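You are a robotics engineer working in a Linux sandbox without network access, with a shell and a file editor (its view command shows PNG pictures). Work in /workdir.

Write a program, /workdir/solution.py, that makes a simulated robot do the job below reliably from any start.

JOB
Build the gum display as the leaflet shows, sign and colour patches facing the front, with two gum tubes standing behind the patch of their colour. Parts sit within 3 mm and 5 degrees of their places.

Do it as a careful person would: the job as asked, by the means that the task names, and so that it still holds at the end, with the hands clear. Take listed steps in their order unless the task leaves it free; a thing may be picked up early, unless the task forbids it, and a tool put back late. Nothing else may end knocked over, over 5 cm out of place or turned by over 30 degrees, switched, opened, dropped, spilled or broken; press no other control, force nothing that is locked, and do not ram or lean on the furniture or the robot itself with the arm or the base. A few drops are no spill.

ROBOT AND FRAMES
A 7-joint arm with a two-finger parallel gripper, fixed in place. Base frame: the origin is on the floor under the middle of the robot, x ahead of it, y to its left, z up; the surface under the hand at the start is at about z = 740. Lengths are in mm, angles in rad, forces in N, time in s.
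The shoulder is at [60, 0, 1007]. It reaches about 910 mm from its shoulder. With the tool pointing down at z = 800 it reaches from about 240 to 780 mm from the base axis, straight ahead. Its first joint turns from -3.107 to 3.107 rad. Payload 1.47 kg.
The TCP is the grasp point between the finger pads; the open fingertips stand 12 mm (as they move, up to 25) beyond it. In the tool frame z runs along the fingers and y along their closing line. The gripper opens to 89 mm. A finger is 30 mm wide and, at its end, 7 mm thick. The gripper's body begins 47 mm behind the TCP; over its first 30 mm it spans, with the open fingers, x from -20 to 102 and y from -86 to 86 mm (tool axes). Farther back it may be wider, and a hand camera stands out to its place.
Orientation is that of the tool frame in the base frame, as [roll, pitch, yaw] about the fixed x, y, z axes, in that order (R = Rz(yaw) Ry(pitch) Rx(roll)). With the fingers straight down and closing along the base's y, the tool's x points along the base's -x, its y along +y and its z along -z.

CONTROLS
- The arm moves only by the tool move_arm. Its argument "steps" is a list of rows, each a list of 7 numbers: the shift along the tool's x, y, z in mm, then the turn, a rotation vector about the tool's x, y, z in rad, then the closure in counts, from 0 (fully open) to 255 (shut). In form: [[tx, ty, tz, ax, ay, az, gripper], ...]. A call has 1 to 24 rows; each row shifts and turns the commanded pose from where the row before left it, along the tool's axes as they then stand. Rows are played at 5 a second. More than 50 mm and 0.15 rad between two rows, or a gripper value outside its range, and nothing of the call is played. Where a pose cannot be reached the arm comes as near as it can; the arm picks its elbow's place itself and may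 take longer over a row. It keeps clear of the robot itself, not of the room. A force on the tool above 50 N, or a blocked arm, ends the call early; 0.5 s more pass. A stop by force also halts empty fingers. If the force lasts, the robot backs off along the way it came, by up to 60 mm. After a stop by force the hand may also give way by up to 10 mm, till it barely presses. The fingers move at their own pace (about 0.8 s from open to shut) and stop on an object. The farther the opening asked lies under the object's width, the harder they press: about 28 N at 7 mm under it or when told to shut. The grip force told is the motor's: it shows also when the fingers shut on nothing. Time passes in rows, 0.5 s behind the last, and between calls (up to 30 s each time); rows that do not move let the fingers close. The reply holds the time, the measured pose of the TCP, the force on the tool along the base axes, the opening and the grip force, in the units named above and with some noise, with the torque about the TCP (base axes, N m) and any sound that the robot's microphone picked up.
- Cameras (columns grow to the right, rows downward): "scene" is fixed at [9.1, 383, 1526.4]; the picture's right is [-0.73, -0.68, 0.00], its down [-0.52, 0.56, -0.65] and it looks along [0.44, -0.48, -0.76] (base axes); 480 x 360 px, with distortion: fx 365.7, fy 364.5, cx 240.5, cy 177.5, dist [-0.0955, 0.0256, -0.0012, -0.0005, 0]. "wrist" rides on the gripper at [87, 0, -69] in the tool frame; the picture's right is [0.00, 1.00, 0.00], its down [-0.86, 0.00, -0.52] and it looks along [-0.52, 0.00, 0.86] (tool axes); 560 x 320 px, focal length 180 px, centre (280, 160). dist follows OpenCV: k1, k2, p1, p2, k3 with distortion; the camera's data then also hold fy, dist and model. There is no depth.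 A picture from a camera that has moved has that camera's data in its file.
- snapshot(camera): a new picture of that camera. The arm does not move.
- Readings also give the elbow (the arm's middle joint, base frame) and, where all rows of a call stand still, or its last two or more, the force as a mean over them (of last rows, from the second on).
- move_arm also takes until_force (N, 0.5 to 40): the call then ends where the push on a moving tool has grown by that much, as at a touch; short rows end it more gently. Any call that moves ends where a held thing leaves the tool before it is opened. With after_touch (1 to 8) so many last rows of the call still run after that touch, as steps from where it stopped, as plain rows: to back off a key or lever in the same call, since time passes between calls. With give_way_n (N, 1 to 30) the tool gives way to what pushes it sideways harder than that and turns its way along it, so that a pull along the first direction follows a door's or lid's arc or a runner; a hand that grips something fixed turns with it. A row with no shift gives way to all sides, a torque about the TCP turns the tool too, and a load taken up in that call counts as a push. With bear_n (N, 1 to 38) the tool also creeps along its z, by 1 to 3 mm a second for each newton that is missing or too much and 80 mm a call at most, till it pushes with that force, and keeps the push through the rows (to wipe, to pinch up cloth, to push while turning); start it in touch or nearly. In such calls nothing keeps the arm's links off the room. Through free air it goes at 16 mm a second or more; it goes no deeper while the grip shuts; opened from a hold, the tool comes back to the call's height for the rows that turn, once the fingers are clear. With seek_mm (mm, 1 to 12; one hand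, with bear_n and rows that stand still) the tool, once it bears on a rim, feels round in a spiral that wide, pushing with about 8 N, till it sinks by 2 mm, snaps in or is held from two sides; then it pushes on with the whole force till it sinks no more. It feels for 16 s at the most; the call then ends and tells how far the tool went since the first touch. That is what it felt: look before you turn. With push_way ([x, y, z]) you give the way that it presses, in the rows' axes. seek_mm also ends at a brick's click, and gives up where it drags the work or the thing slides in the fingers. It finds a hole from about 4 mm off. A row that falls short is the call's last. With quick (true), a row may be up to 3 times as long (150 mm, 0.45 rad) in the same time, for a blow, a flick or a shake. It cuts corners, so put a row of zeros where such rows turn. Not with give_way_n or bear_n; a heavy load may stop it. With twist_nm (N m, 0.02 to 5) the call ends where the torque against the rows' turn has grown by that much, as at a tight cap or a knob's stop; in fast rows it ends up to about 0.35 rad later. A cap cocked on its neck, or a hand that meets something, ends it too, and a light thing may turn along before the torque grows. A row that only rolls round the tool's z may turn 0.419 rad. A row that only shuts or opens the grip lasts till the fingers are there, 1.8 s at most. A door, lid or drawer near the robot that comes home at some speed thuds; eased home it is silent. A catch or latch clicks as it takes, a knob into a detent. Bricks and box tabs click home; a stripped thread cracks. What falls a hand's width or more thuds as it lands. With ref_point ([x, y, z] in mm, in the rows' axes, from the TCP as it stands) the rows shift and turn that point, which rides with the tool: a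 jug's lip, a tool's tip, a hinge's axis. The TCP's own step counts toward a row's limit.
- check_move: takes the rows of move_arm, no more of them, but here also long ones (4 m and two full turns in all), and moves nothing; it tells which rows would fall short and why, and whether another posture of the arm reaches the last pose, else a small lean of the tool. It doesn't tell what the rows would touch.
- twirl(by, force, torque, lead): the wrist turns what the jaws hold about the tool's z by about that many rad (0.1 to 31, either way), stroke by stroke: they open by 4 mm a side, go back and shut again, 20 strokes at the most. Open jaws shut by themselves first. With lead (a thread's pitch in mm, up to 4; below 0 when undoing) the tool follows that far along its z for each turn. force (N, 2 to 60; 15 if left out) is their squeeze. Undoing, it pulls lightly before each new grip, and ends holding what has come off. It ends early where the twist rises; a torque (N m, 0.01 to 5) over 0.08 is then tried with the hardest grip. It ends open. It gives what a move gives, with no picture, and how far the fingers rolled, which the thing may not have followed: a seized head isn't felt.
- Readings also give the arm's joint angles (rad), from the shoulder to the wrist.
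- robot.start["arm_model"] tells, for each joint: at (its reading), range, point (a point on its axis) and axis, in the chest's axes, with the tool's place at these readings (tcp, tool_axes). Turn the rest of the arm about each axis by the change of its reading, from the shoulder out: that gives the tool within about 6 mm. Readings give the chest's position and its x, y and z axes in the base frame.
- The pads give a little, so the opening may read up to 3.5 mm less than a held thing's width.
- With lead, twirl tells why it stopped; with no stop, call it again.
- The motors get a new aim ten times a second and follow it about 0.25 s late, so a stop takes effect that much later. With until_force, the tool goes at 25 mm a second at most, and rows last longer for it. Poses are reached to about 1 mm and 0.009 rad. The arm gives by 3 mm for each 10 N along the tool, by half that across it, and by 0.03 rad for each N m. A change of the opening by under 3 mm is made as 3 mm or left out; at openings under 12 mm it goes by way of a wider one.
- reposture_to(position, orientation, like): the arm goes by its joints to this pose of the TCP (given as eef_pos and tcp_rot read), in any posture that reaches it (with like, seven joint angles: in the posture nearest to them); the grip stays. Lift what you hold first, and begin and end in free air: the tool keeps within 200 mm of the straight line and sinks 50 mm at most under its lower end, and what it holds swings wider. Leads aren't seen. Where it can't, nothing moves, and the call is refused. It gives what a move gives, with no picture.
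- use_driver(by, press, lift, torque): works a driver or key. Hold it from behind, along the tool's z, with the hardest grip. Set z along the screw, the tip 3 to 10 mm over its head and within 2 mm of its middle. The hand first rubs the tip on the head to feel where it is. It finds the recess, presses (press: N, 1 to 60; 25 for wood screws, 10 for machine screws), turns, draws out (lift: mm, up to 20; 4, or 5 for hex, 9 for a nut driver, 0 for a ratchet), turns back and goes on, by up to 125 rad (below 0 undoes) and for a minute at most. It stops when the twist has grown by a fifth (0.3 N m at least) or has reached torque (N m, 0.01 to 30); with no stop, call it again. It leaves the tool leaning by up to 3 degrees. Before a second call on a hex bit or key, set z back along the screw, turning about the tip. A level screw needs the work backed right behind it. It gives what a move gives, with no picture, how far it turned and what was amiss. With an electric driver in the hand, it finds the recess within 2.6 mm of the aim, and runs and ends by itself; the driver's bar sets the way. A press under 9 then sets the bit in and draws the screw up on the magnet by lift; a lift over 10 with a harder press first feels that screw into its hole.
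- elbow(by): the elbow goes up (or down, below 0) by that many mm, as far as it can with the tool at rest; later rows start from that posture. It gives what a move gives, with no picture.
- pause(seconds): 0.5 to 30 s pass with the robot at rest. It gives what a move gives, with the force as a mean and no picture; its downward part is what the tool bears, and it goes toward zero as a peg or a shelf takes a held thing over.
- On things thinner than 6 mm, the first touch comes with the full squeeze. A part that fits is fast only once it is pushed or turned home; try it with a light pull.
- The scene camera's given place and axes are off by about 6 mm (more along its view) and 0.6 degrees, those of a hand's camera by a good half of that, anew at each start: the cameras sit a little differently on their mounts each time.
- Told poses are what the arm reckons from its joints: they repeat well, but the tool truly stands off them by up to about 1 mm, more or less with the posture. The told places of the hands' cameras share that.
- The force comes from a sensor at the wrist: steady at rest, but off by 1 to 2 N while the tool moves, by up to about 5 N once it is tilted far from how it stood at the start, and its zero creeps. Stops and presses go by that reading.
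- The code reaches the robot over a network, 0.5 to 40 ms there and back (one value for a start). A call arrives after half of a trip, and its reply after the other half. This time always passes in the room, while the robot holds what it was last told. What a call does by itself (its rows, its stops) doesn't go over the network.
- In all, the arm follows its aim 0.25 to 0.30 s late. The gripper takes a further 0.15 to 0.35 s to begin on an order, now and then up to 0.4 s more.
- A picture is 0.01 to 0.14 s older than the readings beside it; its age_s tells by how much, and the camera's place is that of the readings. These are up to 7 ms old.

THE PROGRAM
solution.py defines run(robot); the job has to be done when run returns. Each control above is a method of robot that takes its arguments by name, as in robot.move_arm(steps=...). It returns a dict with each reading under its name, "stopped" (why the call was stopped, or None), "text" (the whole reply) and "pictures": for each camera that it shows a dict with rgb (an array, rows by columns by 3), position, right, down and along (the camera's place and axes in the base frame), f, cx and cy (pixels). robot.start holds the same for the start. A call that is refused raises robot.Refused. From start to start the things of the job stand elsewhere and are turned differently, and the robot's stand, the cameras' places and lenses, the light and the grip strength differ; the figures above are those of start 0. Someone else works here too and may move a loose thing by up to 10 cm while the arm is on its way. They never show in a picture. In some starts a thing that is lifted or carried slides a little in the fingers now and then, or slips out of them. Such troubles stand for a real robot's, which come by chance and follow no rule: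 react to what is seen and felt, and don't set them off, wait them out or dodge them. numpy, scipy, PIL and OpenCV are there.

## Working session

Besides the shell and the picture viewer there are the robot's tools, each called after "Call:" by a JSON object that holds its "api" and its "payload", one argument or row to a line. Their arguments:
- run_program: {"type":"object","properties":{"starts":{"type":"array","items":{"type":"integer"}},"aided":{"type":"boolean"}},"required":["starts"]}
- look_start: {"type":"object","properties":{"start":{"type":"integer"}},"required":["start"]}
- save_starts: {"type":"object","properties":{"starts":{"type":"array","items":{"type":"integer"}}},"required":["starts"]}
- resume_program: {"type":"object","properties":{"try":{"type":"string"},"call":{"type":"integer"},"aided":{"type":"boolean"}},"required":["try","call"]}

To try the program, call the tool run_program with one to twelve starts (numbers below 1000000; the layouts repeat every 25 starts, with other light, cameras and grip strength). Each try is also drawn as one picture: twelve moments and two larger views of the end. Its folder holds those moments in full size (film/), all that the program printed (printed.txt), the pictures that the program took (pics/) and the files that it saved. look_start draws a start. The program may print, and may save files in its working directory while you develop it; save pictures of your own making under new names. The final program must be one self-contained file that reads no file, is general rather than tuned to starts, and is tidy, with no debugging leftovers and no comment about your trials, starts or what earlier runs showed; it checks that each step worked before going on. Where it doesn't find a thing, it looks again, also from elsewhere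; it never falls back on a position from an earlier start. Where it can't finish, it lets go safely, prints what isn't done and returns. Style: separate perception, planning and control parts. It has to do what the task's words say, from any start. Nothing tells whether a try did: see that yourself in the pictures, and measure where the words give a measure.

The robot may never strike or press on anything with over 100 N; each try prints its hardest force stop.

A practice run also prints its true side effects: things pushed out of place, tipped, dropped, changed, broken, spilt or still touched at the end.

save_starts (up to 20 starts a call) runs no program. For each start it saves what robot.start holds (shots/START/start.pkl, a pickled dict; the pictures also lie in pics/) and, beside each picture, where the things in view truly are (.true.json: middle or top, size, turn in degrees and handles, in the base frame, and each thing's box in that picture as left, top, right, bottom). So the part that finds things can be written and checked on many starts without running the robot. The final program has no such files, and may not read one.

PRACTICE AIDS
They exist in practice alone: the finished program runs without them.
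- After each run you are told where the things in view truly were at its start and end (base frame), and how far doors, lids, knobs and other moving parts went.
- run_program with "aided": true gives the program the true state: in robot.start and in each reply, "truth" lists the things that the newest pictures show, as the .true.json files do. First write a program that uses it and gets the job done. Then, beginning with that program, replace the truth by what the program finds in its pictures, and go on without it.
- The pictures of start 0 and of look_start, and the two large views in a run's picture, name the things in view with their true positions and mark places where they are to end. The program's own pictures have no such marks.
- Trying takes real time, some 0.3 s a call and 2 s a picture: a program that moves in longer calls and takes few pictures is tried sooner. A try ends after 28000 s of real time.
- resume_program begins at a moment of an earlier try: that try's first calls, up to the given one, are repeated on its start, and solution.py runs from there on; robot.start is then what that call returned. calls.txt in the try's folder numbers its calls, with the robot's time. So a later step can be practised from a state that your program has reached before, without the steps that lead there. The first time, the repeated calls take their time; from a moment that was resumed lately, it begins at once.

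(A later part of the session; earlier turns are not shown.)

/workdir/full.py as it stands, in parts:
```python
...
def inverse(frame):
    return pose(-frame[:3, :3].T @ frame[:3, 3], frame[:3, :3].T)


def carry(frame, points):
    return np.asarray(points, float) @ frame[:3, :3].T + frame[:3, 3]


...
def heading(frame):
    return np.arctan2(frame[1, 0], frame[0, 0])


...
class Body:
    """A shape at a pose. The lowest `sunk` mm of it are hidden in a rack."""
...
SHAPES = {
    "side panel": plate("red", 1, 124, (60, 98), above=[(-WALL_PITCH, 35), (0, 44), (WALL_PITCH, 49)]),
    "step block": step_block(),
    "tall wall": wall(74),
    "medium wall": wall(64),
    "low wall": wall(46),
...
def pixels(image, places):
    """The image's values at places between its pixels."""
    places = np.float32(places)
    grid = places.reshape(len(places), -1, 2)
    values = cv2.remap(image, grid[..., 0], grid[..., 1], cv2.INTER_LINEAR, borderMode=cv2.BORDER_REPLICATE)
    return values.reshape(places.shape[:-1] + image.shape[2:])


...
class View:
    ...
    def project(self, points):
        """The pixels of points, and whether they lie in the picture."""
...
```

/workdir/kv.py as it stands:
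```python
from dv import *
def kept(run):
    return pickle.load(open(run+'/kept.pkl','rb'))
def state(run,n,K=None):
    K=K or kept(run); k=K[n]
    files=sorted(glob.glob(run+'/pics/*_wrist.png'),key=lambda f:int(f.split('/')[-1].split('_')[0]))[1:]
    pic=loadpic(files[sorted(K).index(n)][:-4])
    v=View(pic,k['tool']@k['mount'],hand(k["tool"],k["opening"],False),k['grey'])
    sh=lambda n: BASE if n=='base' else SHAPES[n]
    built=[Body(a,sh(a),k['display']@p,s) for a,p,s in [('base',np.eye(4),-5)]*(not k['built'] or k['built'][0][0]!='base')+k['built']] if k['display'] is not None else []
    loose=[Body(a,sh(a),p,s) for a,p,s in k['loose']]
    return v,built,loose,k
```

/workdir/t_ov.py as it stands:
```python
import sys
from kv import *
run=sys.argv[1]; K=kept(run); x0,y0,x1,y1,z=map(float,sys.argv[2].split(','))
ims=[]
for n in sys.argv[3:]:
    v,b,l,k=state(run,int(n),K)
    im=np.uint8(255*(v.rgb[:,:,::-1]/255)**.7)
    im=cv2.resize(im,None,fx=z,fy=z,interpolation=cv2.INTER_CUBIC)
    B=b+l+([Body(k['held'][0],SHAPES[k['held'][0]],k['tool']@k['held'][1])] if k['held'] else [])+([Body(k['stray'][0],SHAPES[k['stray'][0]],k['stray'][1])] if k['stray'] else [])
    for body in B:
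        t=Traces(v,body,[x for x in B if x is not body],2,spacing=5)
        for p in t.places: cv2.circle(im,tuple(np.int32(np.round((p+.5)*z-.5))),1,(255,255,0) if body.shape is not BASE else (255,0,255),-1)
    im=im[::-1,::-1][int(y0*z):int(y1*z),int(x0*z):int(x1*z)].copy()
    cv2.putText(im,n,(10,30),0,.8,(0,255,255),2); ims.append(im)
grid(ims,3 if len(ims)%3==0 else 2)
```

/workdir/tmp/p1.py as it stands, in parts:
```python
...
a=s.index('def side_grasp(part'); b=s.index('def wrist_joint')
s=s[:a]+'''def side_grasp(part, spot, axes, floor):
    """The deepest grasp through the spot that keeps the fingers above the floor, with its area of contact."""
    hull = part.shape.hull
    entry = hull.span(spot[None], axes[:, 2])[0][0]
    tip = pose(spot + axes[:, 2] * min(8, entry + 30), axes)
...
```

View /workdir/tmp/a.png

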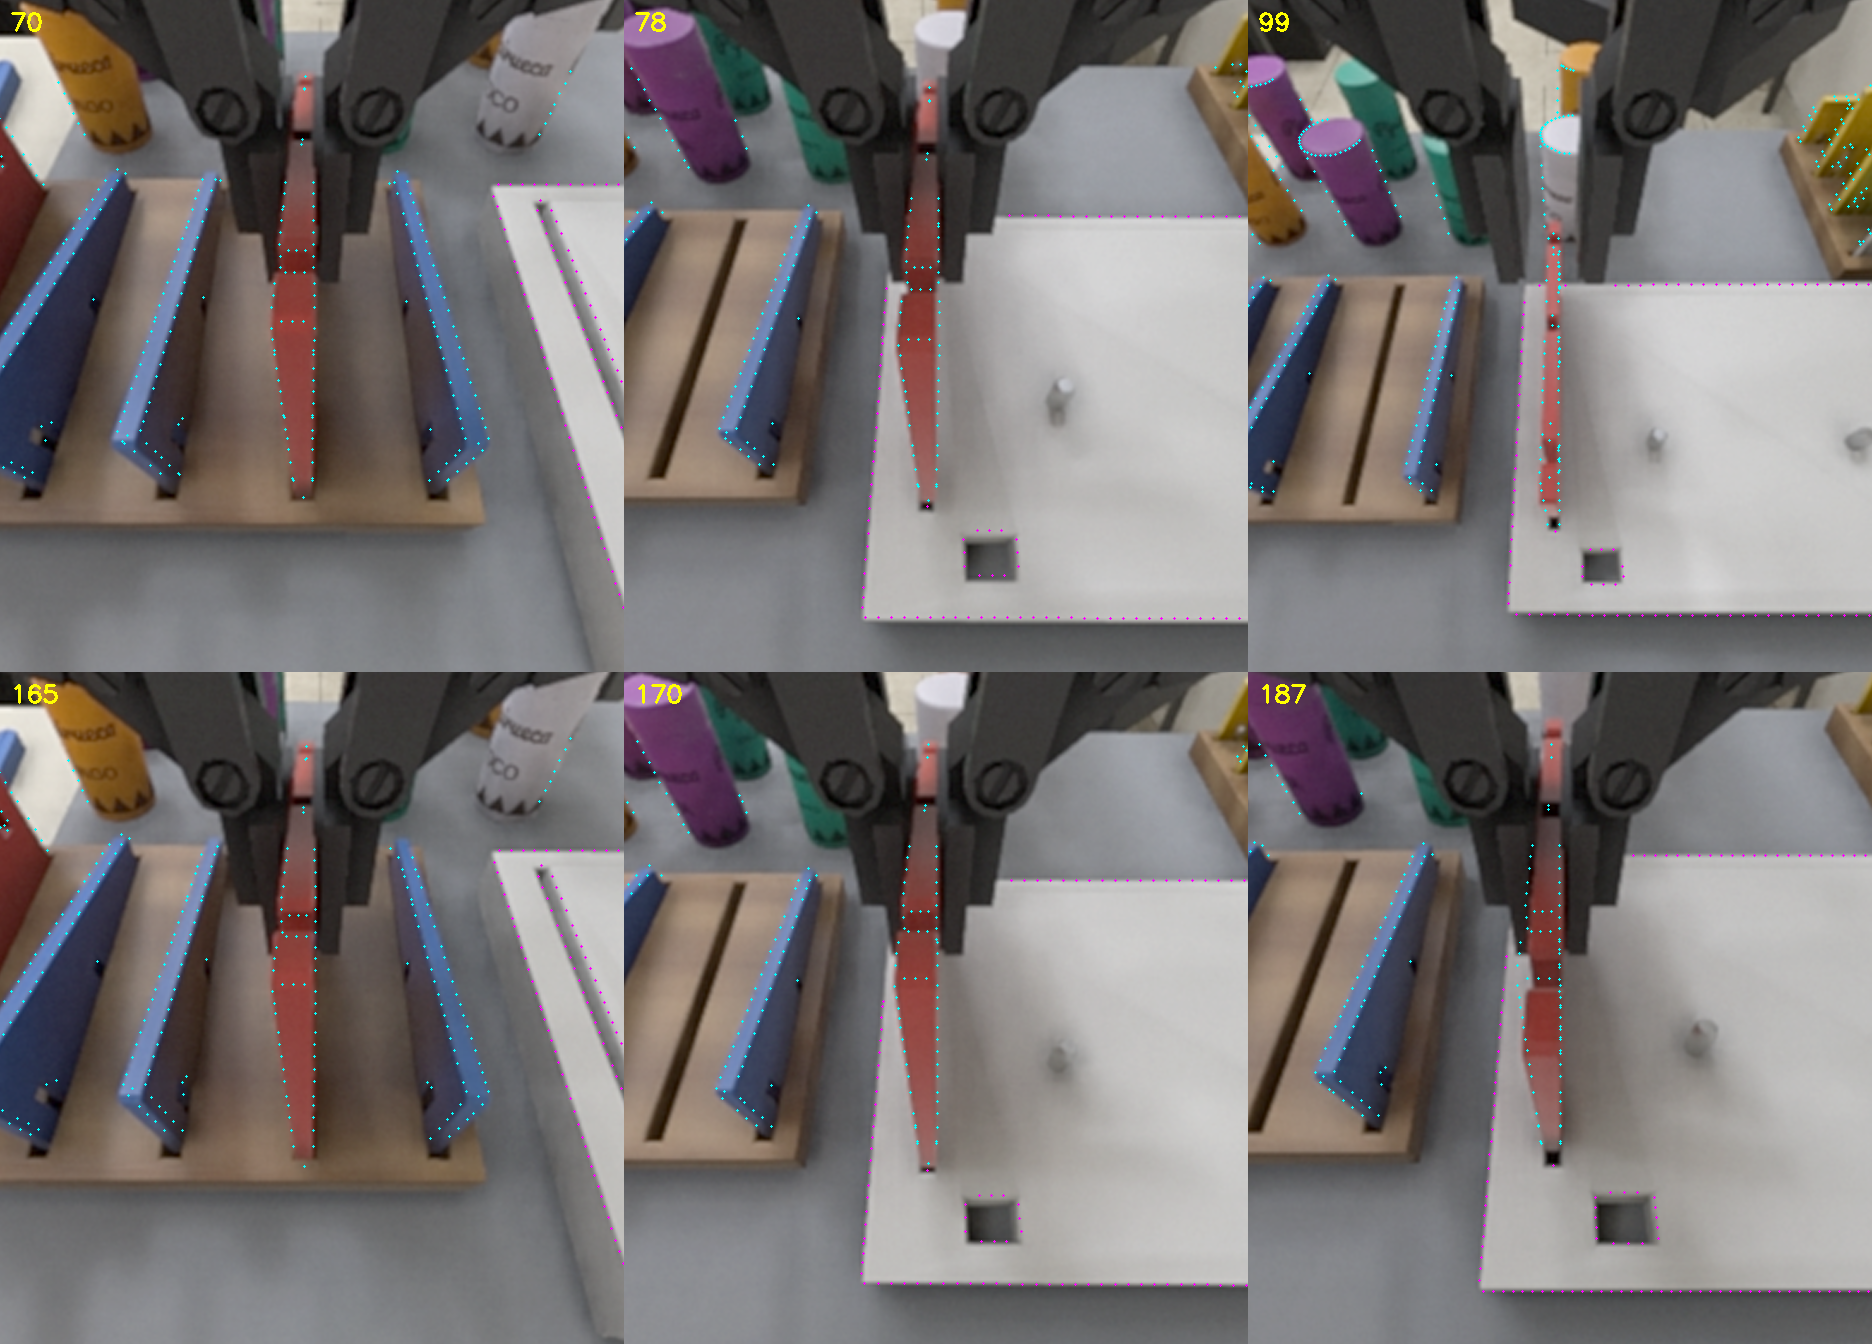

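```bash
cd /workdir && for r in runs/036_start{11,12,13,14,15}; do echo $r; awk '/===== step block/{exit} /===== side panel/{n++} n>=1' $r/log.txt | grep -E "dipped|snug|entered|gap|held|display" | awk '/snug/{printf "%s ",$3; next}{print}' | cut -c1-150; done; awk '/===== step block/{exit} /===== side panel/{n++} n>=2' runs/036_start8/log.txt | grep -E "dipped|snug|entered|gap|held|display" | awk '/snug/{printf "%s ",$3; next}{print}' | cut -c1-150
```

```text
runs/036_start11
   held [ 0.18 -0.44 -0.01  0.67 -0.04  0.36] 0.68 73
   display [0.95 0.53 0.  ] 2.49 0.78 288
   held [ 0.02  0.   -0.   -0.36  0.05  1.13] 0.7 78
   dipped [  0.15  -0.13 -12.61   1.24  43.73   1.94] [-0.2, -0.5, 0.3] [-0.01, -0.06, 0.0]
0.5 0.6 0.5 1.6 2.8    entered [-4.15 -0.14 -9.12 -0.76 42.73  1.99] [3.1, -0.1, 0.6] [0.02, -0.17, 0.0]
   gap 0.91 [-0.1, -0.7, 0.8] [-1.36 -0.03 -0.91  1.27  0.74  3.98]
   display [-0.98  0.16  0.  ] -4.43 0.97 260
   held [ 0.58 -0.38 -0.    2.43 -0.02  1.45] 0.68 77
   display [ 0.31 -0.6   0.  ] -1.08 0.71 234
   held [ 0.01  0.04 -0.   -0.22 -0.    0.56] 0.69 79
   dipped [ -0.09   0.03 -12.59   3.43  40.41  -2.21] [-0.3, -0.3, 1.0] [0.03, -0.05, 0.01]
0.1 0.2 0.2 0.6 2.2    entered [-4.2   0.55 -8.89  6.48 43.39 -4.29] [2.6, 1.1, 0.9] [0.11, -0.12, 0.01]
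   gap 0.99 [-0.1, -0.1, 1.0] [-1.31 -0.04 -0.99  1.39 -1.6  -4.05]
   display [-0.93 -0.55  0.  ] 5.77 0.86 276
runs/036_start12
   held [-0.46 -0.33  0.01  0.4  -0.26 -2.58] 0.73 56
   display [0.38 0.79 0.  ] -0.84 0.92 313
   held [ 0.   -0.04  0.01  0.61  0.11 -4.9 ] 0.61 48
   dipped [ -0.23   0.07 -11.74  -4.65  43.84   2.47] [0.0, -0.4, 0.2] [0.02, 0.01, 0.0]
0.5 0.8 0.7 0.5 2.5    entered [-3.83  0.06 -7.83  2.49 44.85  4.31] [3.0, -1.3, 0.4] [-0.07, -0.07, -0.04]
   gap 0.34 [0.8, -0.4, 0.7] [-0.72 -0.12 -0.34 -1.6  -1.15  1.42]
   display [-0.21 -0.29  0.  ] 0.69 0.95 255
   held [ 0.06 -0.4   0.01  0.66 -0.18 -1.31] 0.7 56
   display [-0.1  -0.56  0.  ] 0.24 0.84 263
   held [-0.02  0.04 -0.    1.89 -0.01 -8.15] 0.65 50
   dipped [ -0.54  -0.78 -11.35  -1.06  44.44   4.22] [0.0, -0.2, -0.5] [0.03, 0.07, -0.02]
0.2 -0.3 0.0 0.0 2.0 3.5    entered [-3.84 -0.4  -8.85  2.89 52.45  5.1 ] [4.7, 1.0, 1.1] [0.1, -0.08, -0.06]
   gap 0.45 [2.3, -0.5, 0.1] [-0.53 -0.65 -0.45  1.03  3.44  2.31]
   display [-0.31 -0.16  0.  ] 0.4 0.81 238
runs/036_start13
   held [ 0.05  0.25  0.01  1.69 -0.    2.23] 0.71 72
   display [0.27 0.13 0.  ] 0.13 0.86 290
   held [-0.01 -0.01  0.01 -1.62  0.09  3.2 ] 0.68 64
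   dipped [ -1.28   0.64 -10.07   3.58  38.2   -3.31] [-0.7, -0.2, 0.1] [-0.03, -0.03, 0.01]
0.07 0.14 0.92 2.26    entered [-3.19  0.3  -7.77  3.57 44.2  -2.32] [2.4, 1.9, 0.7] [0.08, -0.1, -0.01]
   gap 0.17 [0.7, 0.3, 0.8] [-0.37  0.29 -0.17  1.52 -0.79 -3.24]
   display [-0.49  0.18  0.  ] -1.1 0.93 295
   held [-0.48  0.17 -0.    3.21 -0.07 -0.7 ] 0.66 61
   display [ 0.62 -0.76  0.  ] 1.72 0.84 244
   held [ 0.09  0.12  0.04 -0.48  0.43  1.92] 0.7 69
   dipped [  0.53  -0.03 -11.71   3.93  41.78  -3.6 ] [-0.7, 0.0, 0.6] [0.04, -0.1, -0.01]
0.0 0.14 0.35 0.57 2.62    entered [-3.5   0.34 -8.32  4.94 46.78 -3.65] [1.3, 2.5, 0.7] [0.12, -0.12, -0.04]
   gap 0.11 [0.0, 0.3, 0.8] [-0.6   0.   -0.11 -1.14  1.8  -1.41]
   display [-0.64 -0.15  0.  ] -0.07 0.74 261
runs/036_start14
   held [ 0.6   0.12  0.01 -1.01  0.08  4.05] 0.75 69
   display [-0.18  0.59 -0.  ] 1.3 0.68 268
   held [-0.   -0.27  0.   -1.18  0.03 -1.56] 0.77 70
   dipped [  0.23   0.53 -12.33   0.6   42.05  -0.35] [-0.3, -0.4, 0.0] [0.06, -0.06, -0.01]
0.0 -0.14 0.07 0.07 1.13 3.11    entered [-4.79  0.3  -9.54  0.61 49.05 -0.33] [2.3, 1.8, 0.7] [0.1, -0.09, 0.0]
   gap 0.44 [0.4, 0.2, 0.7] [-1.63  0.5  -0.44  0.59  0.05  1.57]
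   display [-0.62  0.09  0.  ] -0.34 0.95 251
   held [ 0.26 -0.09  0.01 -2.68  0.02  3.43] 0.71 71
   display [ 0.89 -0.92  0.  ] -0.2 0.92 310
   held [-0.    0.18 -0.    2.04 -0.29  2.35] 0.7 67
   dipped [ -1.68   0.   -11.62   2.24  39.6   -0.27] [-0.3, -0.3, -0.1] [0.0, -0.01, 0.0]
-0.21 -0.07 1.7 2.83    entered [-3.17 -0.21 -8.12  2.27 45.6  -1.28] [2.5, 1.7, 0.6] [0.18, -0.07, 0.01]
   gap 1.22 [0.2, -0.5, 0.6] [-0.7  -0.43 -1.22 -2.95  8.61 -0.24]
   display [-0.67 -0.15  0.  ] -0.84 0.92 271
runs/036_start15
   held [ 0.15 -0.16  0.02 -0.04  0.1   0.77] 0.77 92
   display [0.44 0.73 0.  ] 0.19 0.64 259
   held [ 0.05  0.56 -0.01 -0.01  0.15  2.76] 0.75 77
   dipped [  0.32   0.8  -12.75   0.64  37.14   0.07] [0.8, -0.8, 0.2] [-0.06, -0.08, 0.1]
0.07 0.42 0.14 0.28 1.56 4.03    entered [ -4.28   0.18 -10.14  -5.5   47.15  -1.79] [4.0, 2.1, 0.8] [0.1, -0.22, 0.04]
   gap 1.15 [1.0, 0.6, 1.2] [-1.07  0.81 -1.14  1.64  2.14 -3.93]
   display [-0.54 -0.12  0.  ] 0.79 0.95 255
   held [-0.02 -0.27  0.03 -1.35  0.08  3.29] 0.76 90
   display [ 0.53 -0.66  0.  ] -1.14 0.93 286
   held [ 0.08  0.75  0.03  5.53  0.37 -0.86] 0.78 113
   dipped [ -0.06   0.25 -12.92   0.42  37.82  -0.35] [-0.7, 0.0, 0.7] [0.02, 0.0, 0.02]
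-0.07 -0.07 0.14 0.92 2.26    entered [-3.66  0.07 -9.51 -0.55 42.81 -2.35] [1.8, 2.1, 0.3] [0.12, -0.09, 0.02]
   gap 0.72 [0.7, 0.3, 0.7] [-0.95 -0.05 -0.71  1.41 -0.19 -2.18]
   display [-1.25 -0.48  0.  ] 1.37 0.84 257
   held [-0.4   0.69 -0.    3.78 -0.05  1.77] 0.66 66
   display [-0.72 -0.8   0.  ] 1.79 0.88 264
   held [ 0.05  0.22  0.   -1.41  0.21  0.38] 0.62 64
   dipped [ -0.73   0.3  -11.52   1.25  44.01  -0.97] [0.8, 0.2, 1.5] [-0.03, 0.13, 0.04]
-0.27 -0.34 -0.48 0.14 2.06    entered [-4.56  0.4  -8.24  1.22 49.01  0.02] [3.6, 2.1, 1.9] [-0.05, 0.05, 0.05]
   gap -0.19 [1.3, 0.7, 1.9] [-1.36  0.06  0.18 -2.97  2.01  1.16]
   display [-1.08 -0.5   0.  ] -2.09 0.83 259
```

```bash
cd /workdir && awk '/===== step block/{n++} n>=1' runs/036_start8/log.txt | grep -v "^    \(guess\|fallen\|step block\)\|   see\|snap" | head -50 | cut -c1-420; echo; awk '/===== header sign/{n++} n>=1' runs/036_start15/log.txt | grep -v "^    \(guess\|fallen\|step block\)\|   see" | head -150 | cut -c1-250 | awk 'NR<40 || /TEXT|stopped|grasp|found|unwound/'
```

```text
===== step block [24.  0.  0.] call 518
grasp 520 [ 0.    0.   36.07] width 38.0 from [-0.  0. -1.] to [ 0.  0. -1.] [0. 0. 1.] [12.9   2.23]
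gone step block [301.53 560.23 750.36]
found step block [  2.34 224.57 -22.02  -0.01   0.     1.55] [328.67 586.99 764.34]
SETBACK things have been moved
unwound [1.031, -0.302, 0.098, 2.025, 0.03, 1.41, 0.105] None
grasp 538 [ 0.   -6.69 92.45] width 12.0 from [-0.18  0.18 -0.97] to [-0.18  0.19 -0.97] [0. 0. 1.] 
move error [ 0.14 -0.94 -2.46  9.53 -3.63  3.51]
   at grasp [ 0.11 -0.31  0.15  2.07 -0.36  4.34]
   closed 12.0 27.2 [1.1, 0.6, 1.2]
   held [ 0.12  0.4  -0.    1.62  0.42 -0.23] 0.42 20
   slide 0.0 0.0 0.0
   held [ 0.03  0.01  0.    0.41  0.62 -0.02] 0.5 29
   stopped: 553 stopped in row 7: touch [468.6 400.7 864.6] [1.5, 0.4, 1.6] 12.0
   gap -0.03 [1.5, 0.4, 1.6] [-0.19  0.31  0.08  3.84  1.22  5.05]
   opened 22.0 21.9 [ 0.76  0.46 -0.08  1.74  0.36  0.99  1.29]
move error [ 0.26 -1.23 -0.36 -4.02 -0.99 -4.69]
SETBACK things had to be moved before it could be taken the right way
    rise 2.48
    tilt 0.18 128 126
found sign post [-24.9    1.14  -0.    -0.    -0.    -0.76] [463.25 406.57 839.86]
unwound [0.784, -0.337, 0.087, 2.054, 0.03, 1.421, 0.086] None
grasp 573 [-4.7   0.   85.05] width 16.0 from [ 0.18  0.18 -0.97] to [ 0.19  0.18 -0.97] [0. 0. 1.] 
move error [ 1.46  0.36 -0.58  0.62  0.46 -1.97]
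   at grasp [ 0.06 -0.13 -0.83  2.23 -0.96 -5.85]
   closed 15.9 27.8 [1.6, 0.8, 3.9]
   held [-0.58  0.42 -0.   -0.91 -6.71 -0.02] 0.72 26
   stopped: 582 stopped in row 6: the held thing left the tool [ 325.   644.1 1017.4] [1.2, 0.5, 0.8] 0.0
DROPPED at [ 325.   644.1 1017.4] from [328.6  646.92 754.33]
    rise -1.51
    tilt 0.17 111 91
found sign post [ 43.52 268.4   -6.     0.     0.     4.21] [328.19 647.12 833.86]
   TEXT 601 time: 964.6 | eef_pos: [321.4, 658.8, 1001.4] | tcp_rot: [-3.142, -0.254, 2.305] | force: [1.3, 0.7, 0.8] | torque: [-0.11, 0.21, 0.04] | gripper_width: 88.8 | finger_force: 0.0 | joint angles: [0.988, 1.059, 0.588, 0.419, -0.288, 1.604, -1.066] | elbow: [188.0, 247.1, 1112.1] | out of reach, approached as far as the arm can: row 2 (row 2: the arm is stretched; short by 16.0 mm and 0.0 rad) | joints allow
SETBACK the arm was stopped on its way
   TEXT 603 time: 968.0 | eef_pos: [320.9, 657.6, 1003.8] | tcp_rot: [-3.142, -0.252, 2.305] | force: [1.2, 0.8, 0.7] | torque: [-0.13, 0.2, 0.04] | gripper_width: 88.8 | finger_force: 0.2 | joint angles: [0.99, 1.058, 0.586, 0.414, -0.286, 1.611, -1.066] | elbow: [187.9, 247.1, 1112.9] | out of reach, approached as far as the arm can: row 1 (row 1: the arm is stretched; short by 38.0 mm and 0.0 rad) | joints allow a
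SETBACK the arm was stopped on its way
   TEXT 605 time: 971.1 | eef_pos: [320.8, 656.6, 1006.8] | tcp_rot: [-3.142, -0.252, 2.305] | force: [1.4, 0.6, 0.7] | torque: [-0.09, 0.23, 0.04] | gripper_width: 88.8 | finger_force: 0.0 | joint angles: [0.991, 1.056, 0.583, 0.407, -0.284, 1.618, -1.068] | elbow: [187.1, 247.0, 1113.1] | out of reach, approached as far as the arm can: row 1 (row 1: the arm is stretched; short by 35.0 mm and 0.0 rad) | joints allow
SETBACK the arm was stopped on its way
   TEXT 607 time: 974.2 | eef_pos: [319.9, 655.5, 1009.4] | tcp_rot: [-3.142, -0.252, 2.305] | force: [1.5, 0.8, 0.9] | torque: [-0.14, 0.23, 0.04] | gripper_width: 88.8 | finger_force: 0.1 | joint angles: [0.984, 1.018, 0.531, 0.464, -0.227, 1.593, -1.073] | elbow: [189.0, 242.1, 1122.1] | out of reach, approached as far as the arm can: row 1 (row 1: the arm is stretched; short by 34.0 mm and 0.0 rad) | joints allow
SETBACK the arm was stopped on its way
   TEXT 609 time: 977.4 | eef_pos: [319.7, 655.5, 1014.3] | tcp_rot: [3.136, -0.253, 2.305] | force: [1.0, 0.9, 0.6] | torque: [-0.14, 0.17, 0.03] | gripper_width: 88.8 | finger_force: 0.1 | joint angles: [1.011, 1.042, 0.497, 0.393, -0.208, 1.627, -1.08] | elbow: [184.9, 247.1, 1114.9] | out of reach, approached as far as the arm can: row 1 (row 1: the arm is stretched; short by 29.0 mm and 0.0 rad) | joints allow a
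SETBACK the arm was stopped on its way
   TEXT 611 time: 980.8 | eef_pos: [319.2, 653.8, 1020.0] | tcp_rot: [3.135, -0.253, 2.305] | force: [1.2, 0.5, 0.8] | torque: [-0.1, 0.21, 0.03] | gripper_width: 88.8 | finger_force: 0.1 | joint angles: [1.011, 1.031, 0.496, 0.398, -0.204, 1.63, -1.08] | elbow: [185.0, 246.1, 1117.9] | out of reach, approached as far as the arm can: row 1 (row 1: the arm is stretched; short by 28.0 mm and 0.0 rad) | joints allow a t
SETBACK the arm was stopped on its way
   TEXT 613 time: 983.8 | eef_pos: [318.8, 652.6, 1023.3] | tcp_rot: [3.135, -0.253, 2.305] | force: [1.0, 0.8, 0.5] | torque: [-0.13, 0.17, 0.04] | gripper_width: 88.8 | finger_force: 0.0 | joint angles: [1.009, 1.025, 0.494, 0.398, -0.201, 1.635, -1.079] | elbow: [185.1, 246.0, 1120.1] | out of reach, approached as far as the arm can: row 1 (row 1: the arm is stretched; short by 27.0 mm and 0.0 rad) | joints allow 
SETBACK the arm was stopped on its way
   TEXT 615 time: 987.0 | eef_pos: [317.9, 651.8, 1026.0] | tcp_rot: [3.135, -0.253, 2.305] | force: [0.8, 0.4, 1.3] | torque: [-0.09, 0.13, 0.02] | gripper_width: 88.8 | finger_force: 0.0 | joint angles: [1.007, 1.007, 0.48, 0.421, -0.185, 1.628, -1.079] | elbow: [185.0, 242.9, 1124.0] | out of reach, approached as far as the arm can: row 1 (row 1: the arm is stretched; short by 26.0 mm and 0.0 rad) | joints allow a
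SETBACK the arm was stopped on its way
   TEXT 617 time: 990.0 | eef_pos: [317.8, 651.0, 1029.4] | tcp_rot: [3.133, -0.253, 2.305] | force: [1.2, 0.7, 1.1] | torque: [-0.13, 0.19, 0.04] | gripper_width: 88.8 | finger_force: 0.1 | joint angles: [1.007, 1.004, 0.48, 0.421, -0.185, 1.634, -1.077] | elbow: [185.0, 243.1, 1125.0] | out of reach, approached as far as the arm can: row 1 (row 1: the arm is stretched; short by 24.0 mm and 0.0 rad) | joints allow a
SETBACK the arm was stopped on its way

===== header sign [76.  0. 91.] call 363
   snap 367
sign green [0.72] [0.98]
grasp 369 [ -0.   -45.    62.49] width 3.0 from [-0. -0. -1.] to [ 0.  0. -1.] [0. 0. 1.] [ 7.88 15.  ]
   snap 371
   at grasp [-0.36 -0.6   0.59 -0.92  1.81  5.31]
   closed 2.9 24.7 [-0.6, -0.2, -0.3]
   snap 375
   held [ 0.36  0.03  0.   -0.95  0.02  1.38] 0.62 46
   snap 380
   slide 0.75 0.38 0.09
   display [-0.24 -0.03  0.  ] -6.38 0.97 431
   held [-0.02  0.18  0.    0.2   0.01 -0.42] 0.65 54
   line up 0.6
   stopped: 388 stopped in row 20: touch [610.3 268.9 926.4] [-0.3, -0.2, 0.9] 2.9
   gap 3.29 [-0.3, -0.2, 0.9] [ 0.56  0.01 -3.29  4.35 -4.77  7.3 ]
   opened 13.0 12.7 [ 0.4   0.52  0.07  1.46 -0.04  1.16  1.28]
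   snap 394
   display [-0.06 -0.35  0.  ] 2.67 0.9 496
   placed [ 0.42 -3.21  0.   -0.54  1.97 -3.76] 0.52 29 [0.51 0.62 0.53]
   stopped: 398 stopped in row 6: touch [610.4 269.5 962.5] [-0.6, -0.1, 0.8] 0.0
   PRESS True 4.99
SETBACK it does not sit in its place
   snap 402
   snap 405
   snap 409
   snap 412
    rise -68.07
    tilt 4.16 247 212
found header sign [75.56 -1.2  96.17  4.15  0.12 -0.11] [580.67 297.78 902.28]
unwound [0.545, -0.37, 0.059, 2.084, 0.023, 1.426, 0.063] None
grasp 416 [ 0.   -0.   66.49] width 3.0 from [-0.05  0.05 -1.  ] to [-0. -0. -1.] [0. 0. 1.] 
move error [ 0.22  0.9   1.    3.64 -4.5   3.01]
   snap 419
   at grasp [-0.64 -0.3  -0.26  9.05 -2.52  4.54]
   closed 2.9 24.9 [-0.6, 0.2, -0.4]
   snap 423
   held [ 0.09  0.16  0.   -0.04  0.   -0.12] 0.7 107
move error [ 0.89  1.15 -0.16 -3.91  2.51 -4.24]
   stopped: 434 stopped in row 5: touch [312.3 316.6 818.3] [-1.0, -0.1, 0.4] 2.9
found header sign [-100.57  198.91  -18.     -0.      0.      0.  ] [312.72 316.45 788.2 ]
grasp 455 [ -0.   -45.    62.49] width 3.0 from [-0. -0. -1.] to [ 0.  0. -1.] [0. 0. 1.] [ 7.88 15.  ]
   at grasp [ 0.81 -0.07  0.1   0.95  1.9   3.33]
   stopped: 469 stopped in row 21: touch [611.  266.9 926.4] [-0.1, -0.6, 1.1] 2.9
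   stopped: 479 stopped in row 6: touch [610.3 268.9 962.3] [-0.8, 0.0, 0.7] 0.0
   TEXT 490 time: 756.0 | eef_pos: [626.1, 323.4, 1058.3] | tcp_rot: [-3.141, 0.0, 0.482] | force: [-0.8, 0.0, -0.1] | torque: [-0.01, -0.11, 0.01] | gripper_width: 88.8 | finger_force: 0.2 | joint angles: [0.543, 0.878, -0.091, 0.471, 0.072, 1.792, 
found header sign [75.8  -2.07 96.3   4.27  0.36 -0.03] [581.   297.44 902.41]
unwound [0.552, -0.37, 0.054, 2.086, 0.021, 1.424, 0.063] None
grasp 499 [ 0.   -0.   66.49] width 3.0 from [-0.06  0.05 -1.  ] to [-0. -0. -1.] [0. 0. 1.] 
   at grasp [ 0.27  0.69 -0.3  -2.21  3.53  0.45]
   stopped: 520 stopped in row 5: touch [312.6 316.6 816.9] [-1.1, -0.4, 0.4] 2.9
found header sign [-109.29  198.68   42.12   -0.16   -4.32    0.04] [304.12 308.28 848.22]
unwound [0.927, -0.321, 0.058, 2.042, 0.019, 1.419, 0.105] None
grasp 539 [ 0.   -0.   66.49] width 3.0 from [ 0.06  0.05 -1.  ] to [-0. -0. -1.] [0. 0. 1.] 
   at grasp [ 0.73 -0.04 -0.07  0.97  3.97 -3.53]
found header sign [-98.47 198.73  -2.79   0.    -0.    -0.07] [313.72 317.82 803.42]
unwound [0.792, -0.339, 0.066, 2.058, 0.021, 1.419, 0.086] None
grasp 567 [  0.   -32.11   3.89] width 3.0 from [ 0.5  -0.5  -0.71] to [-0.5   0.5  -0.71] [-0.71  0.71 -0.  ] 
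   at grasp [ 0.19  1.   -0.34 -2.46 -1.39  1.26]
   stopped: 584 stopped in row 12: touch [333.3 296.3 889.7] [-1.1, -0.6, 1.0] 2.9
```

```bash
cd /workdir && export OMP_NUM_THREADS=1 OPENBLAS_NUM_THREADS=1; python3 t_ov.py runs/036_start15 100,20,460,300,2 380 394 402 405 409 412; python3 - <<'E'
from kv import *
K=kept('runs/036_start15')
for n in (363,367,375,380,394,402,412,461,466,475,486):
    if n not in K: continue
    k=K[n]; print(n, 'disp',k['display'][:3,3],np.degrees(heading(k['display'])))
    for x in k['truth']:
        if x['name'] in('header sign','sign post'): print('    ',x['name'],x.get('centre'),x.get('yaw'),x.get('tilt'),x['foot_top_z'], 'in disp',carry(inverse(k['display']),x['centre']) if 'centre' in x else x)
    if k['held']:
        b=Body(k['held'][0],SHAPES[k['held'][0]],k['tool']@k['held'][1]); print('    held est',b.centre,carry(inverse(k['display']),b.centre))
E
```

```text
363 disp [524.31 247.41 770.2 ] 45.11142932708507
     sign post [524.0, 354.0, 824.0] -45.0 0 [757.0, 892.0] in disp [75.3  75.44 53.8 ]
     sign post [630.0, 248.0, 824.0] -45.0 0 [757.0, 892.0] in disp [ 75.01 -74.47  53.8 ]
     header sign [309.0, 319.0, 789.0] -45.0 0 [753.0, 825.0] in disp [-101.23  203.06   18.8 ]
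367 disp [524.65 247.26 770.2 ] 45.23128701805355
     sign post [524.0, 354.0, 824.0] -45.0 0 [757.0, 892.0] in disp [75.32 75.63 53.8 ]
     sign post [630.0, 248.0, 824.0] -45.0 0 [757.0, 892.0] in disp [ 74.72 -74.28  53.8 ]
     header sign [309.0, 319.0, 789.0] -45.0 0 [753.0, 825.0] in disp [-100.94  203.62   18.8 ]
375 disp [524.65 247.26 770.2 ] 45.23128701805355
     sign post [524.0, 354.0, 824.0] -45.0 0 [757.0, 892.0] in disp [75.32 75.63 53.8 ]
     sign post [630.0, 248.0, 824.0] -45.0 0 [757.0, 892.0] in disp [ 74.72 -74.28  53.8 ]
     header sign [309.0, 319.0, 789.0] -45.0 0 [753.0, 825.0] in disp [-100.94  203.62   18.8 ]
380 disp [524.65 247.26 770.2 ] 45.23128701805355
     sign post [524.0, 354.0, 824.0] -45.0 0 [757.0, 892.0] in disp [75.32 75.63 53.8 ]
     sign post [630.0, 248.0, 824.0] -45.0 0 [757.0, 892.0] in disp [ 74.72 -74.28  53.8 ]
     header sign [578.0, 301.0, 933.0] -45.0 2 [893.0, 974.0] in disp [ 75.72  -0.03 162.8 ]
    held est [578.59 301.55 935.2 ] [ 76.53  -0.07 164.99]
394 disp [524.16 247.41 770.2 ] 44.86571726500582
     sign post [524.0, 354.0, 824.0] -45.0 0 [757.0, 892.0] in disp [75.08 75.66 53.8 ]
     sign post [631.0, 247.0, 825.0] -45.0 1 [757.0, 892.0] in disp [ 75.44 -75.66  54.8 ]
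     header sign [580.0, 298.0, 904.0] -45.0 4 [860.0, 947.0] in disp [ 75.27  -3.54 133.8 ]
402 disp [524.51 246.98 770.2 ] 45.018862644367026
     sign post [524.0, 354.0, 824.0] -45.0 0 [757.0, 892.0] in disp [75.34 76.01 53.8 ]
     sign post [631.0, 247.0, 825.0] -45.0 1 [757.0, 892.0] in disp [ 75.29 -75.31  54.8 ]
     header sign [580.0, 298.0, 904.0] -45.0 4 [860.0, 947.0] in disp [ 75.31  -3.19 133.8 ]
412 disp [524.51 246.98 770.2 ] 45.018862644367026
     sign post [524.0, 354.0, 824.0] -45.0 0 [757.0, 892.0] in disp [75.34 76.01 53.8 ]
     sign post [631.0, 247.0, 825.0] -45.0 1 [757.0, 892.0] in disp [ 75.29 -75.31  54.8 ]
     header sign [580.0, 298.0, 904.0] -45.0 4 [860.0, 947.0] in disp [ 75.31  -3.19 133.8 ]
461 disp [524.51 246.98 770.2 ] 45.018862644367026
     sign post [524.0, 354.0, 824.0] -45.0 0 [757.0, 892.0] in disp [75.34 76.01 53.8 ]
     sign post [630.0, 248.0, 824.0] -45.0 0 [757.0, 892.0] in disp [ 75.29 -73.9   53.8 ]
     header sign [312.0, 316.0, 789.0] -45.0 0 [753.0, 825.0] in disp [-101.4   199.11   18.8 ]
466 disp [524.51 246.98 770.2 ] 45.018862644367026
     sign post [524.0, 354.0, 824.0] -45.0 0 [757.0, 892.0] in disp [75.34 76.01 53.8 ]
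     sign post [630.0, 248.0, 824.0] -45.0 0 [757.0, 892.0] in disp [ 75.29 -73.9   53.8 ]
     header sign [578.0, 300.0, 932.0] -45.0 5 [888.0, 976.0] in disp [ 75.31  -0.36 161.8 ]
    held est [578.56 300.45 936.16] [ 76.03  -0.44 165.96]
475 disp [524.38 246.97 770.2 ] 44.86937388925686
     sign post [523.0, 355.0, 825.0] -45.0 1 [757.0, 892.0] in disp [75.24 77.54 54.8 ]
     sign post [630.0, 248.0, 825.0] -45.0 1 [757.0, 892.0] in disp [ 75.58 -73.78  54.8 ]
     header sign [579.0, 299.0, 904.0] -45.0 4 [860.0, 947.0] in disp [ 75.42  -1.66 133.8 ]
```

View /workdir/tmp/a.png

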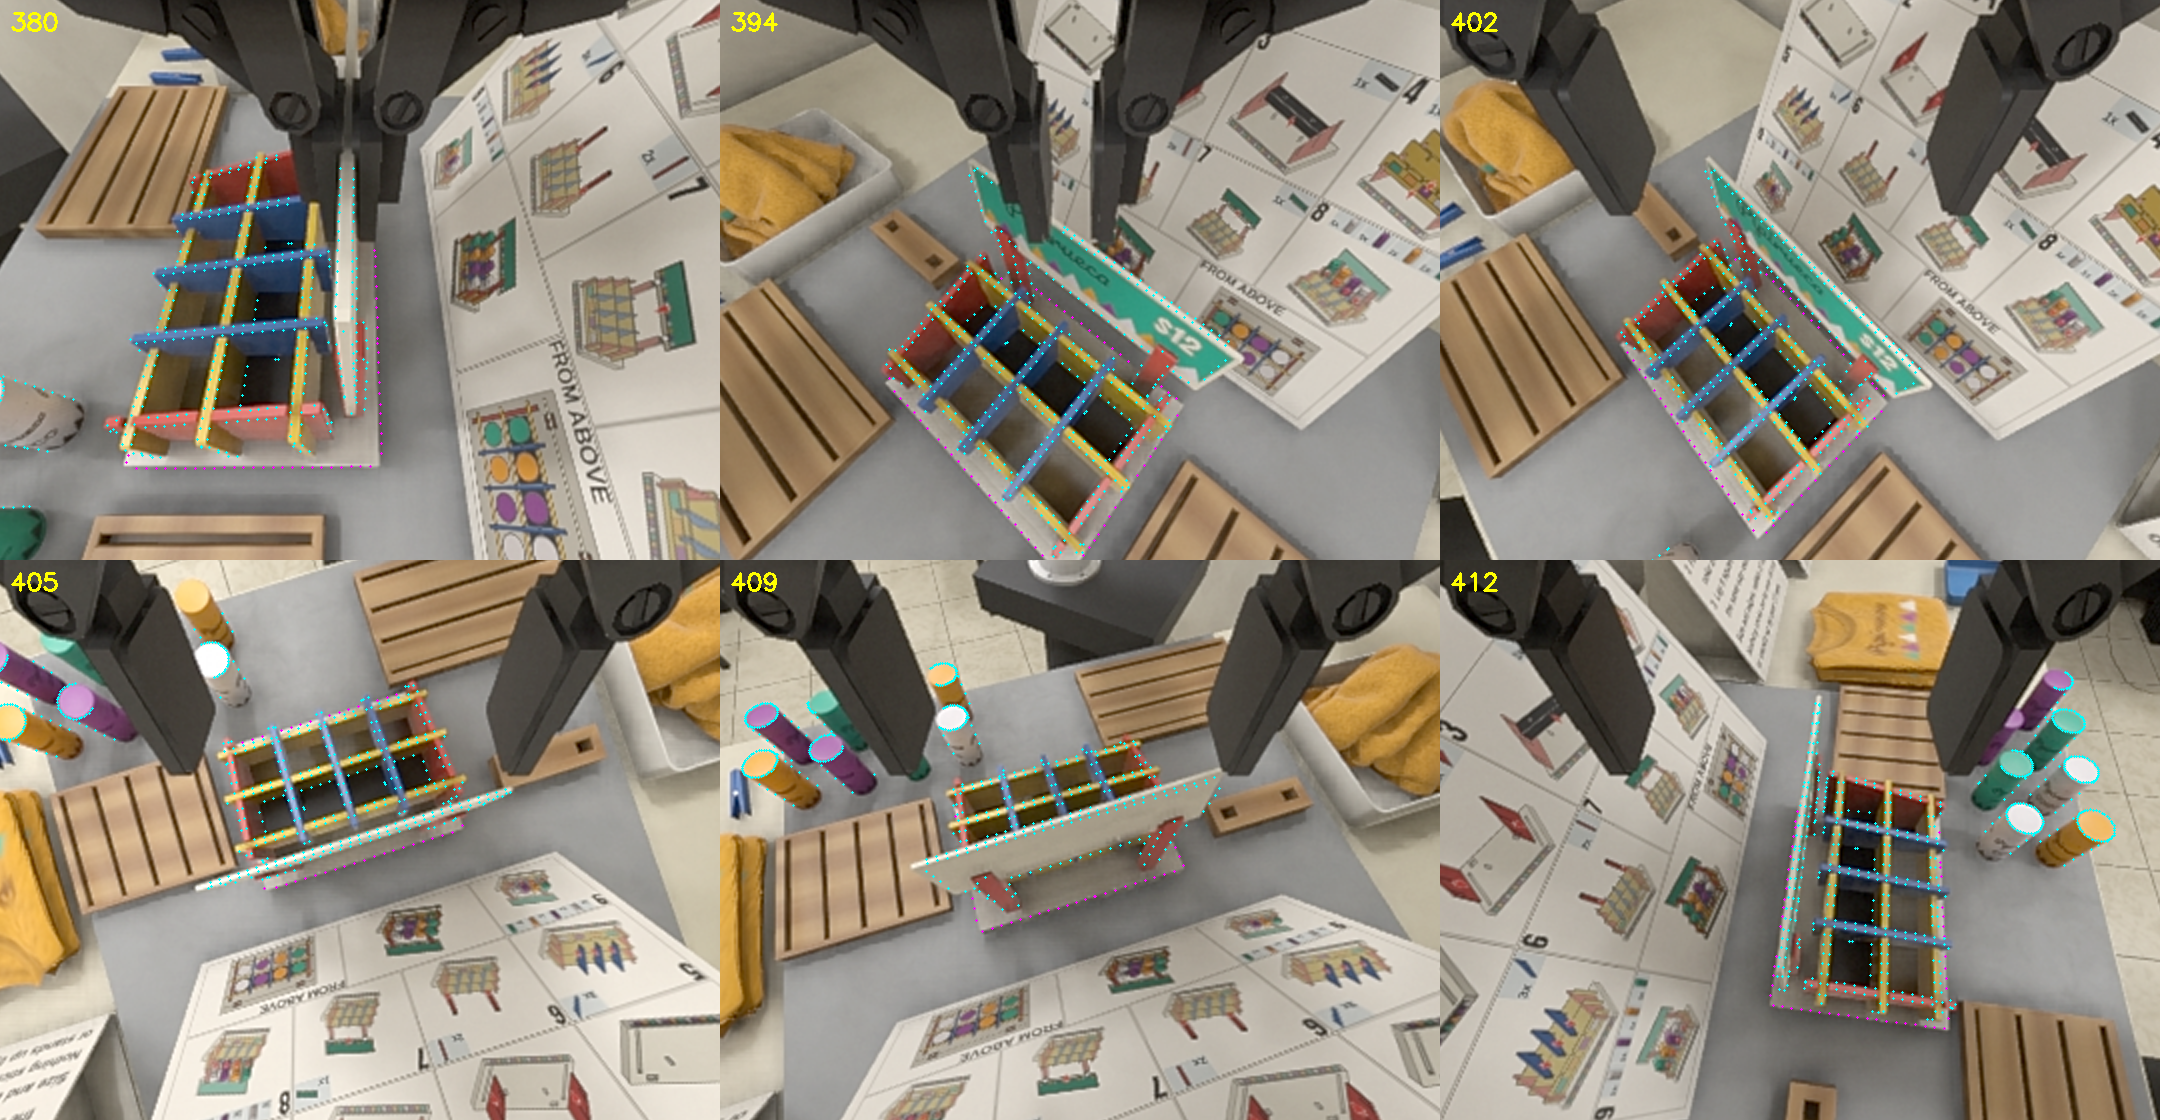

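```bash
cd /workdir && export OMP_NUM_THREADS=1; python3 - <<'E'
from kv import *
import cv2
def flat(run,n,frame,ys,zs,x):
    v,b,l,k=state(run,n)
    Y_,Z_=np.meshgrid(ys,zs)
    P=carry(frame(k,l),np.dstack([np.full(Y_.shape,x),Y_,Z_]))
    im=pixels(v.rgb,v.project(P)[0])
    return np.uint8(255*(np.clip(im[:,:,::-1],0,255)/255)**.7)
ys=np.arange(125,-125,-.2); 
ims=[flat('runs/036_start15',394,lambda k,l:k['display'],ys,np.arange(180,70,-.2),74.5),
flat('runs/036_start15',409,lambda k,l:k['display'],ys,np.arange(180,70,-.2),77.5)]
K=kept('runs/036_start11'); print([n for n in K if 351<=n<=384])
ims.append(flat('runs/036_start11',[n for n in K if n<=383][-1],lambda k,l:k['display'],ys,np.arange(180,70,-.2),74.5))
cv2.imwrite('tmp/a.png',np.vstack(ims))
E
```

```text
[355, 360, 364, 369, 383]
```

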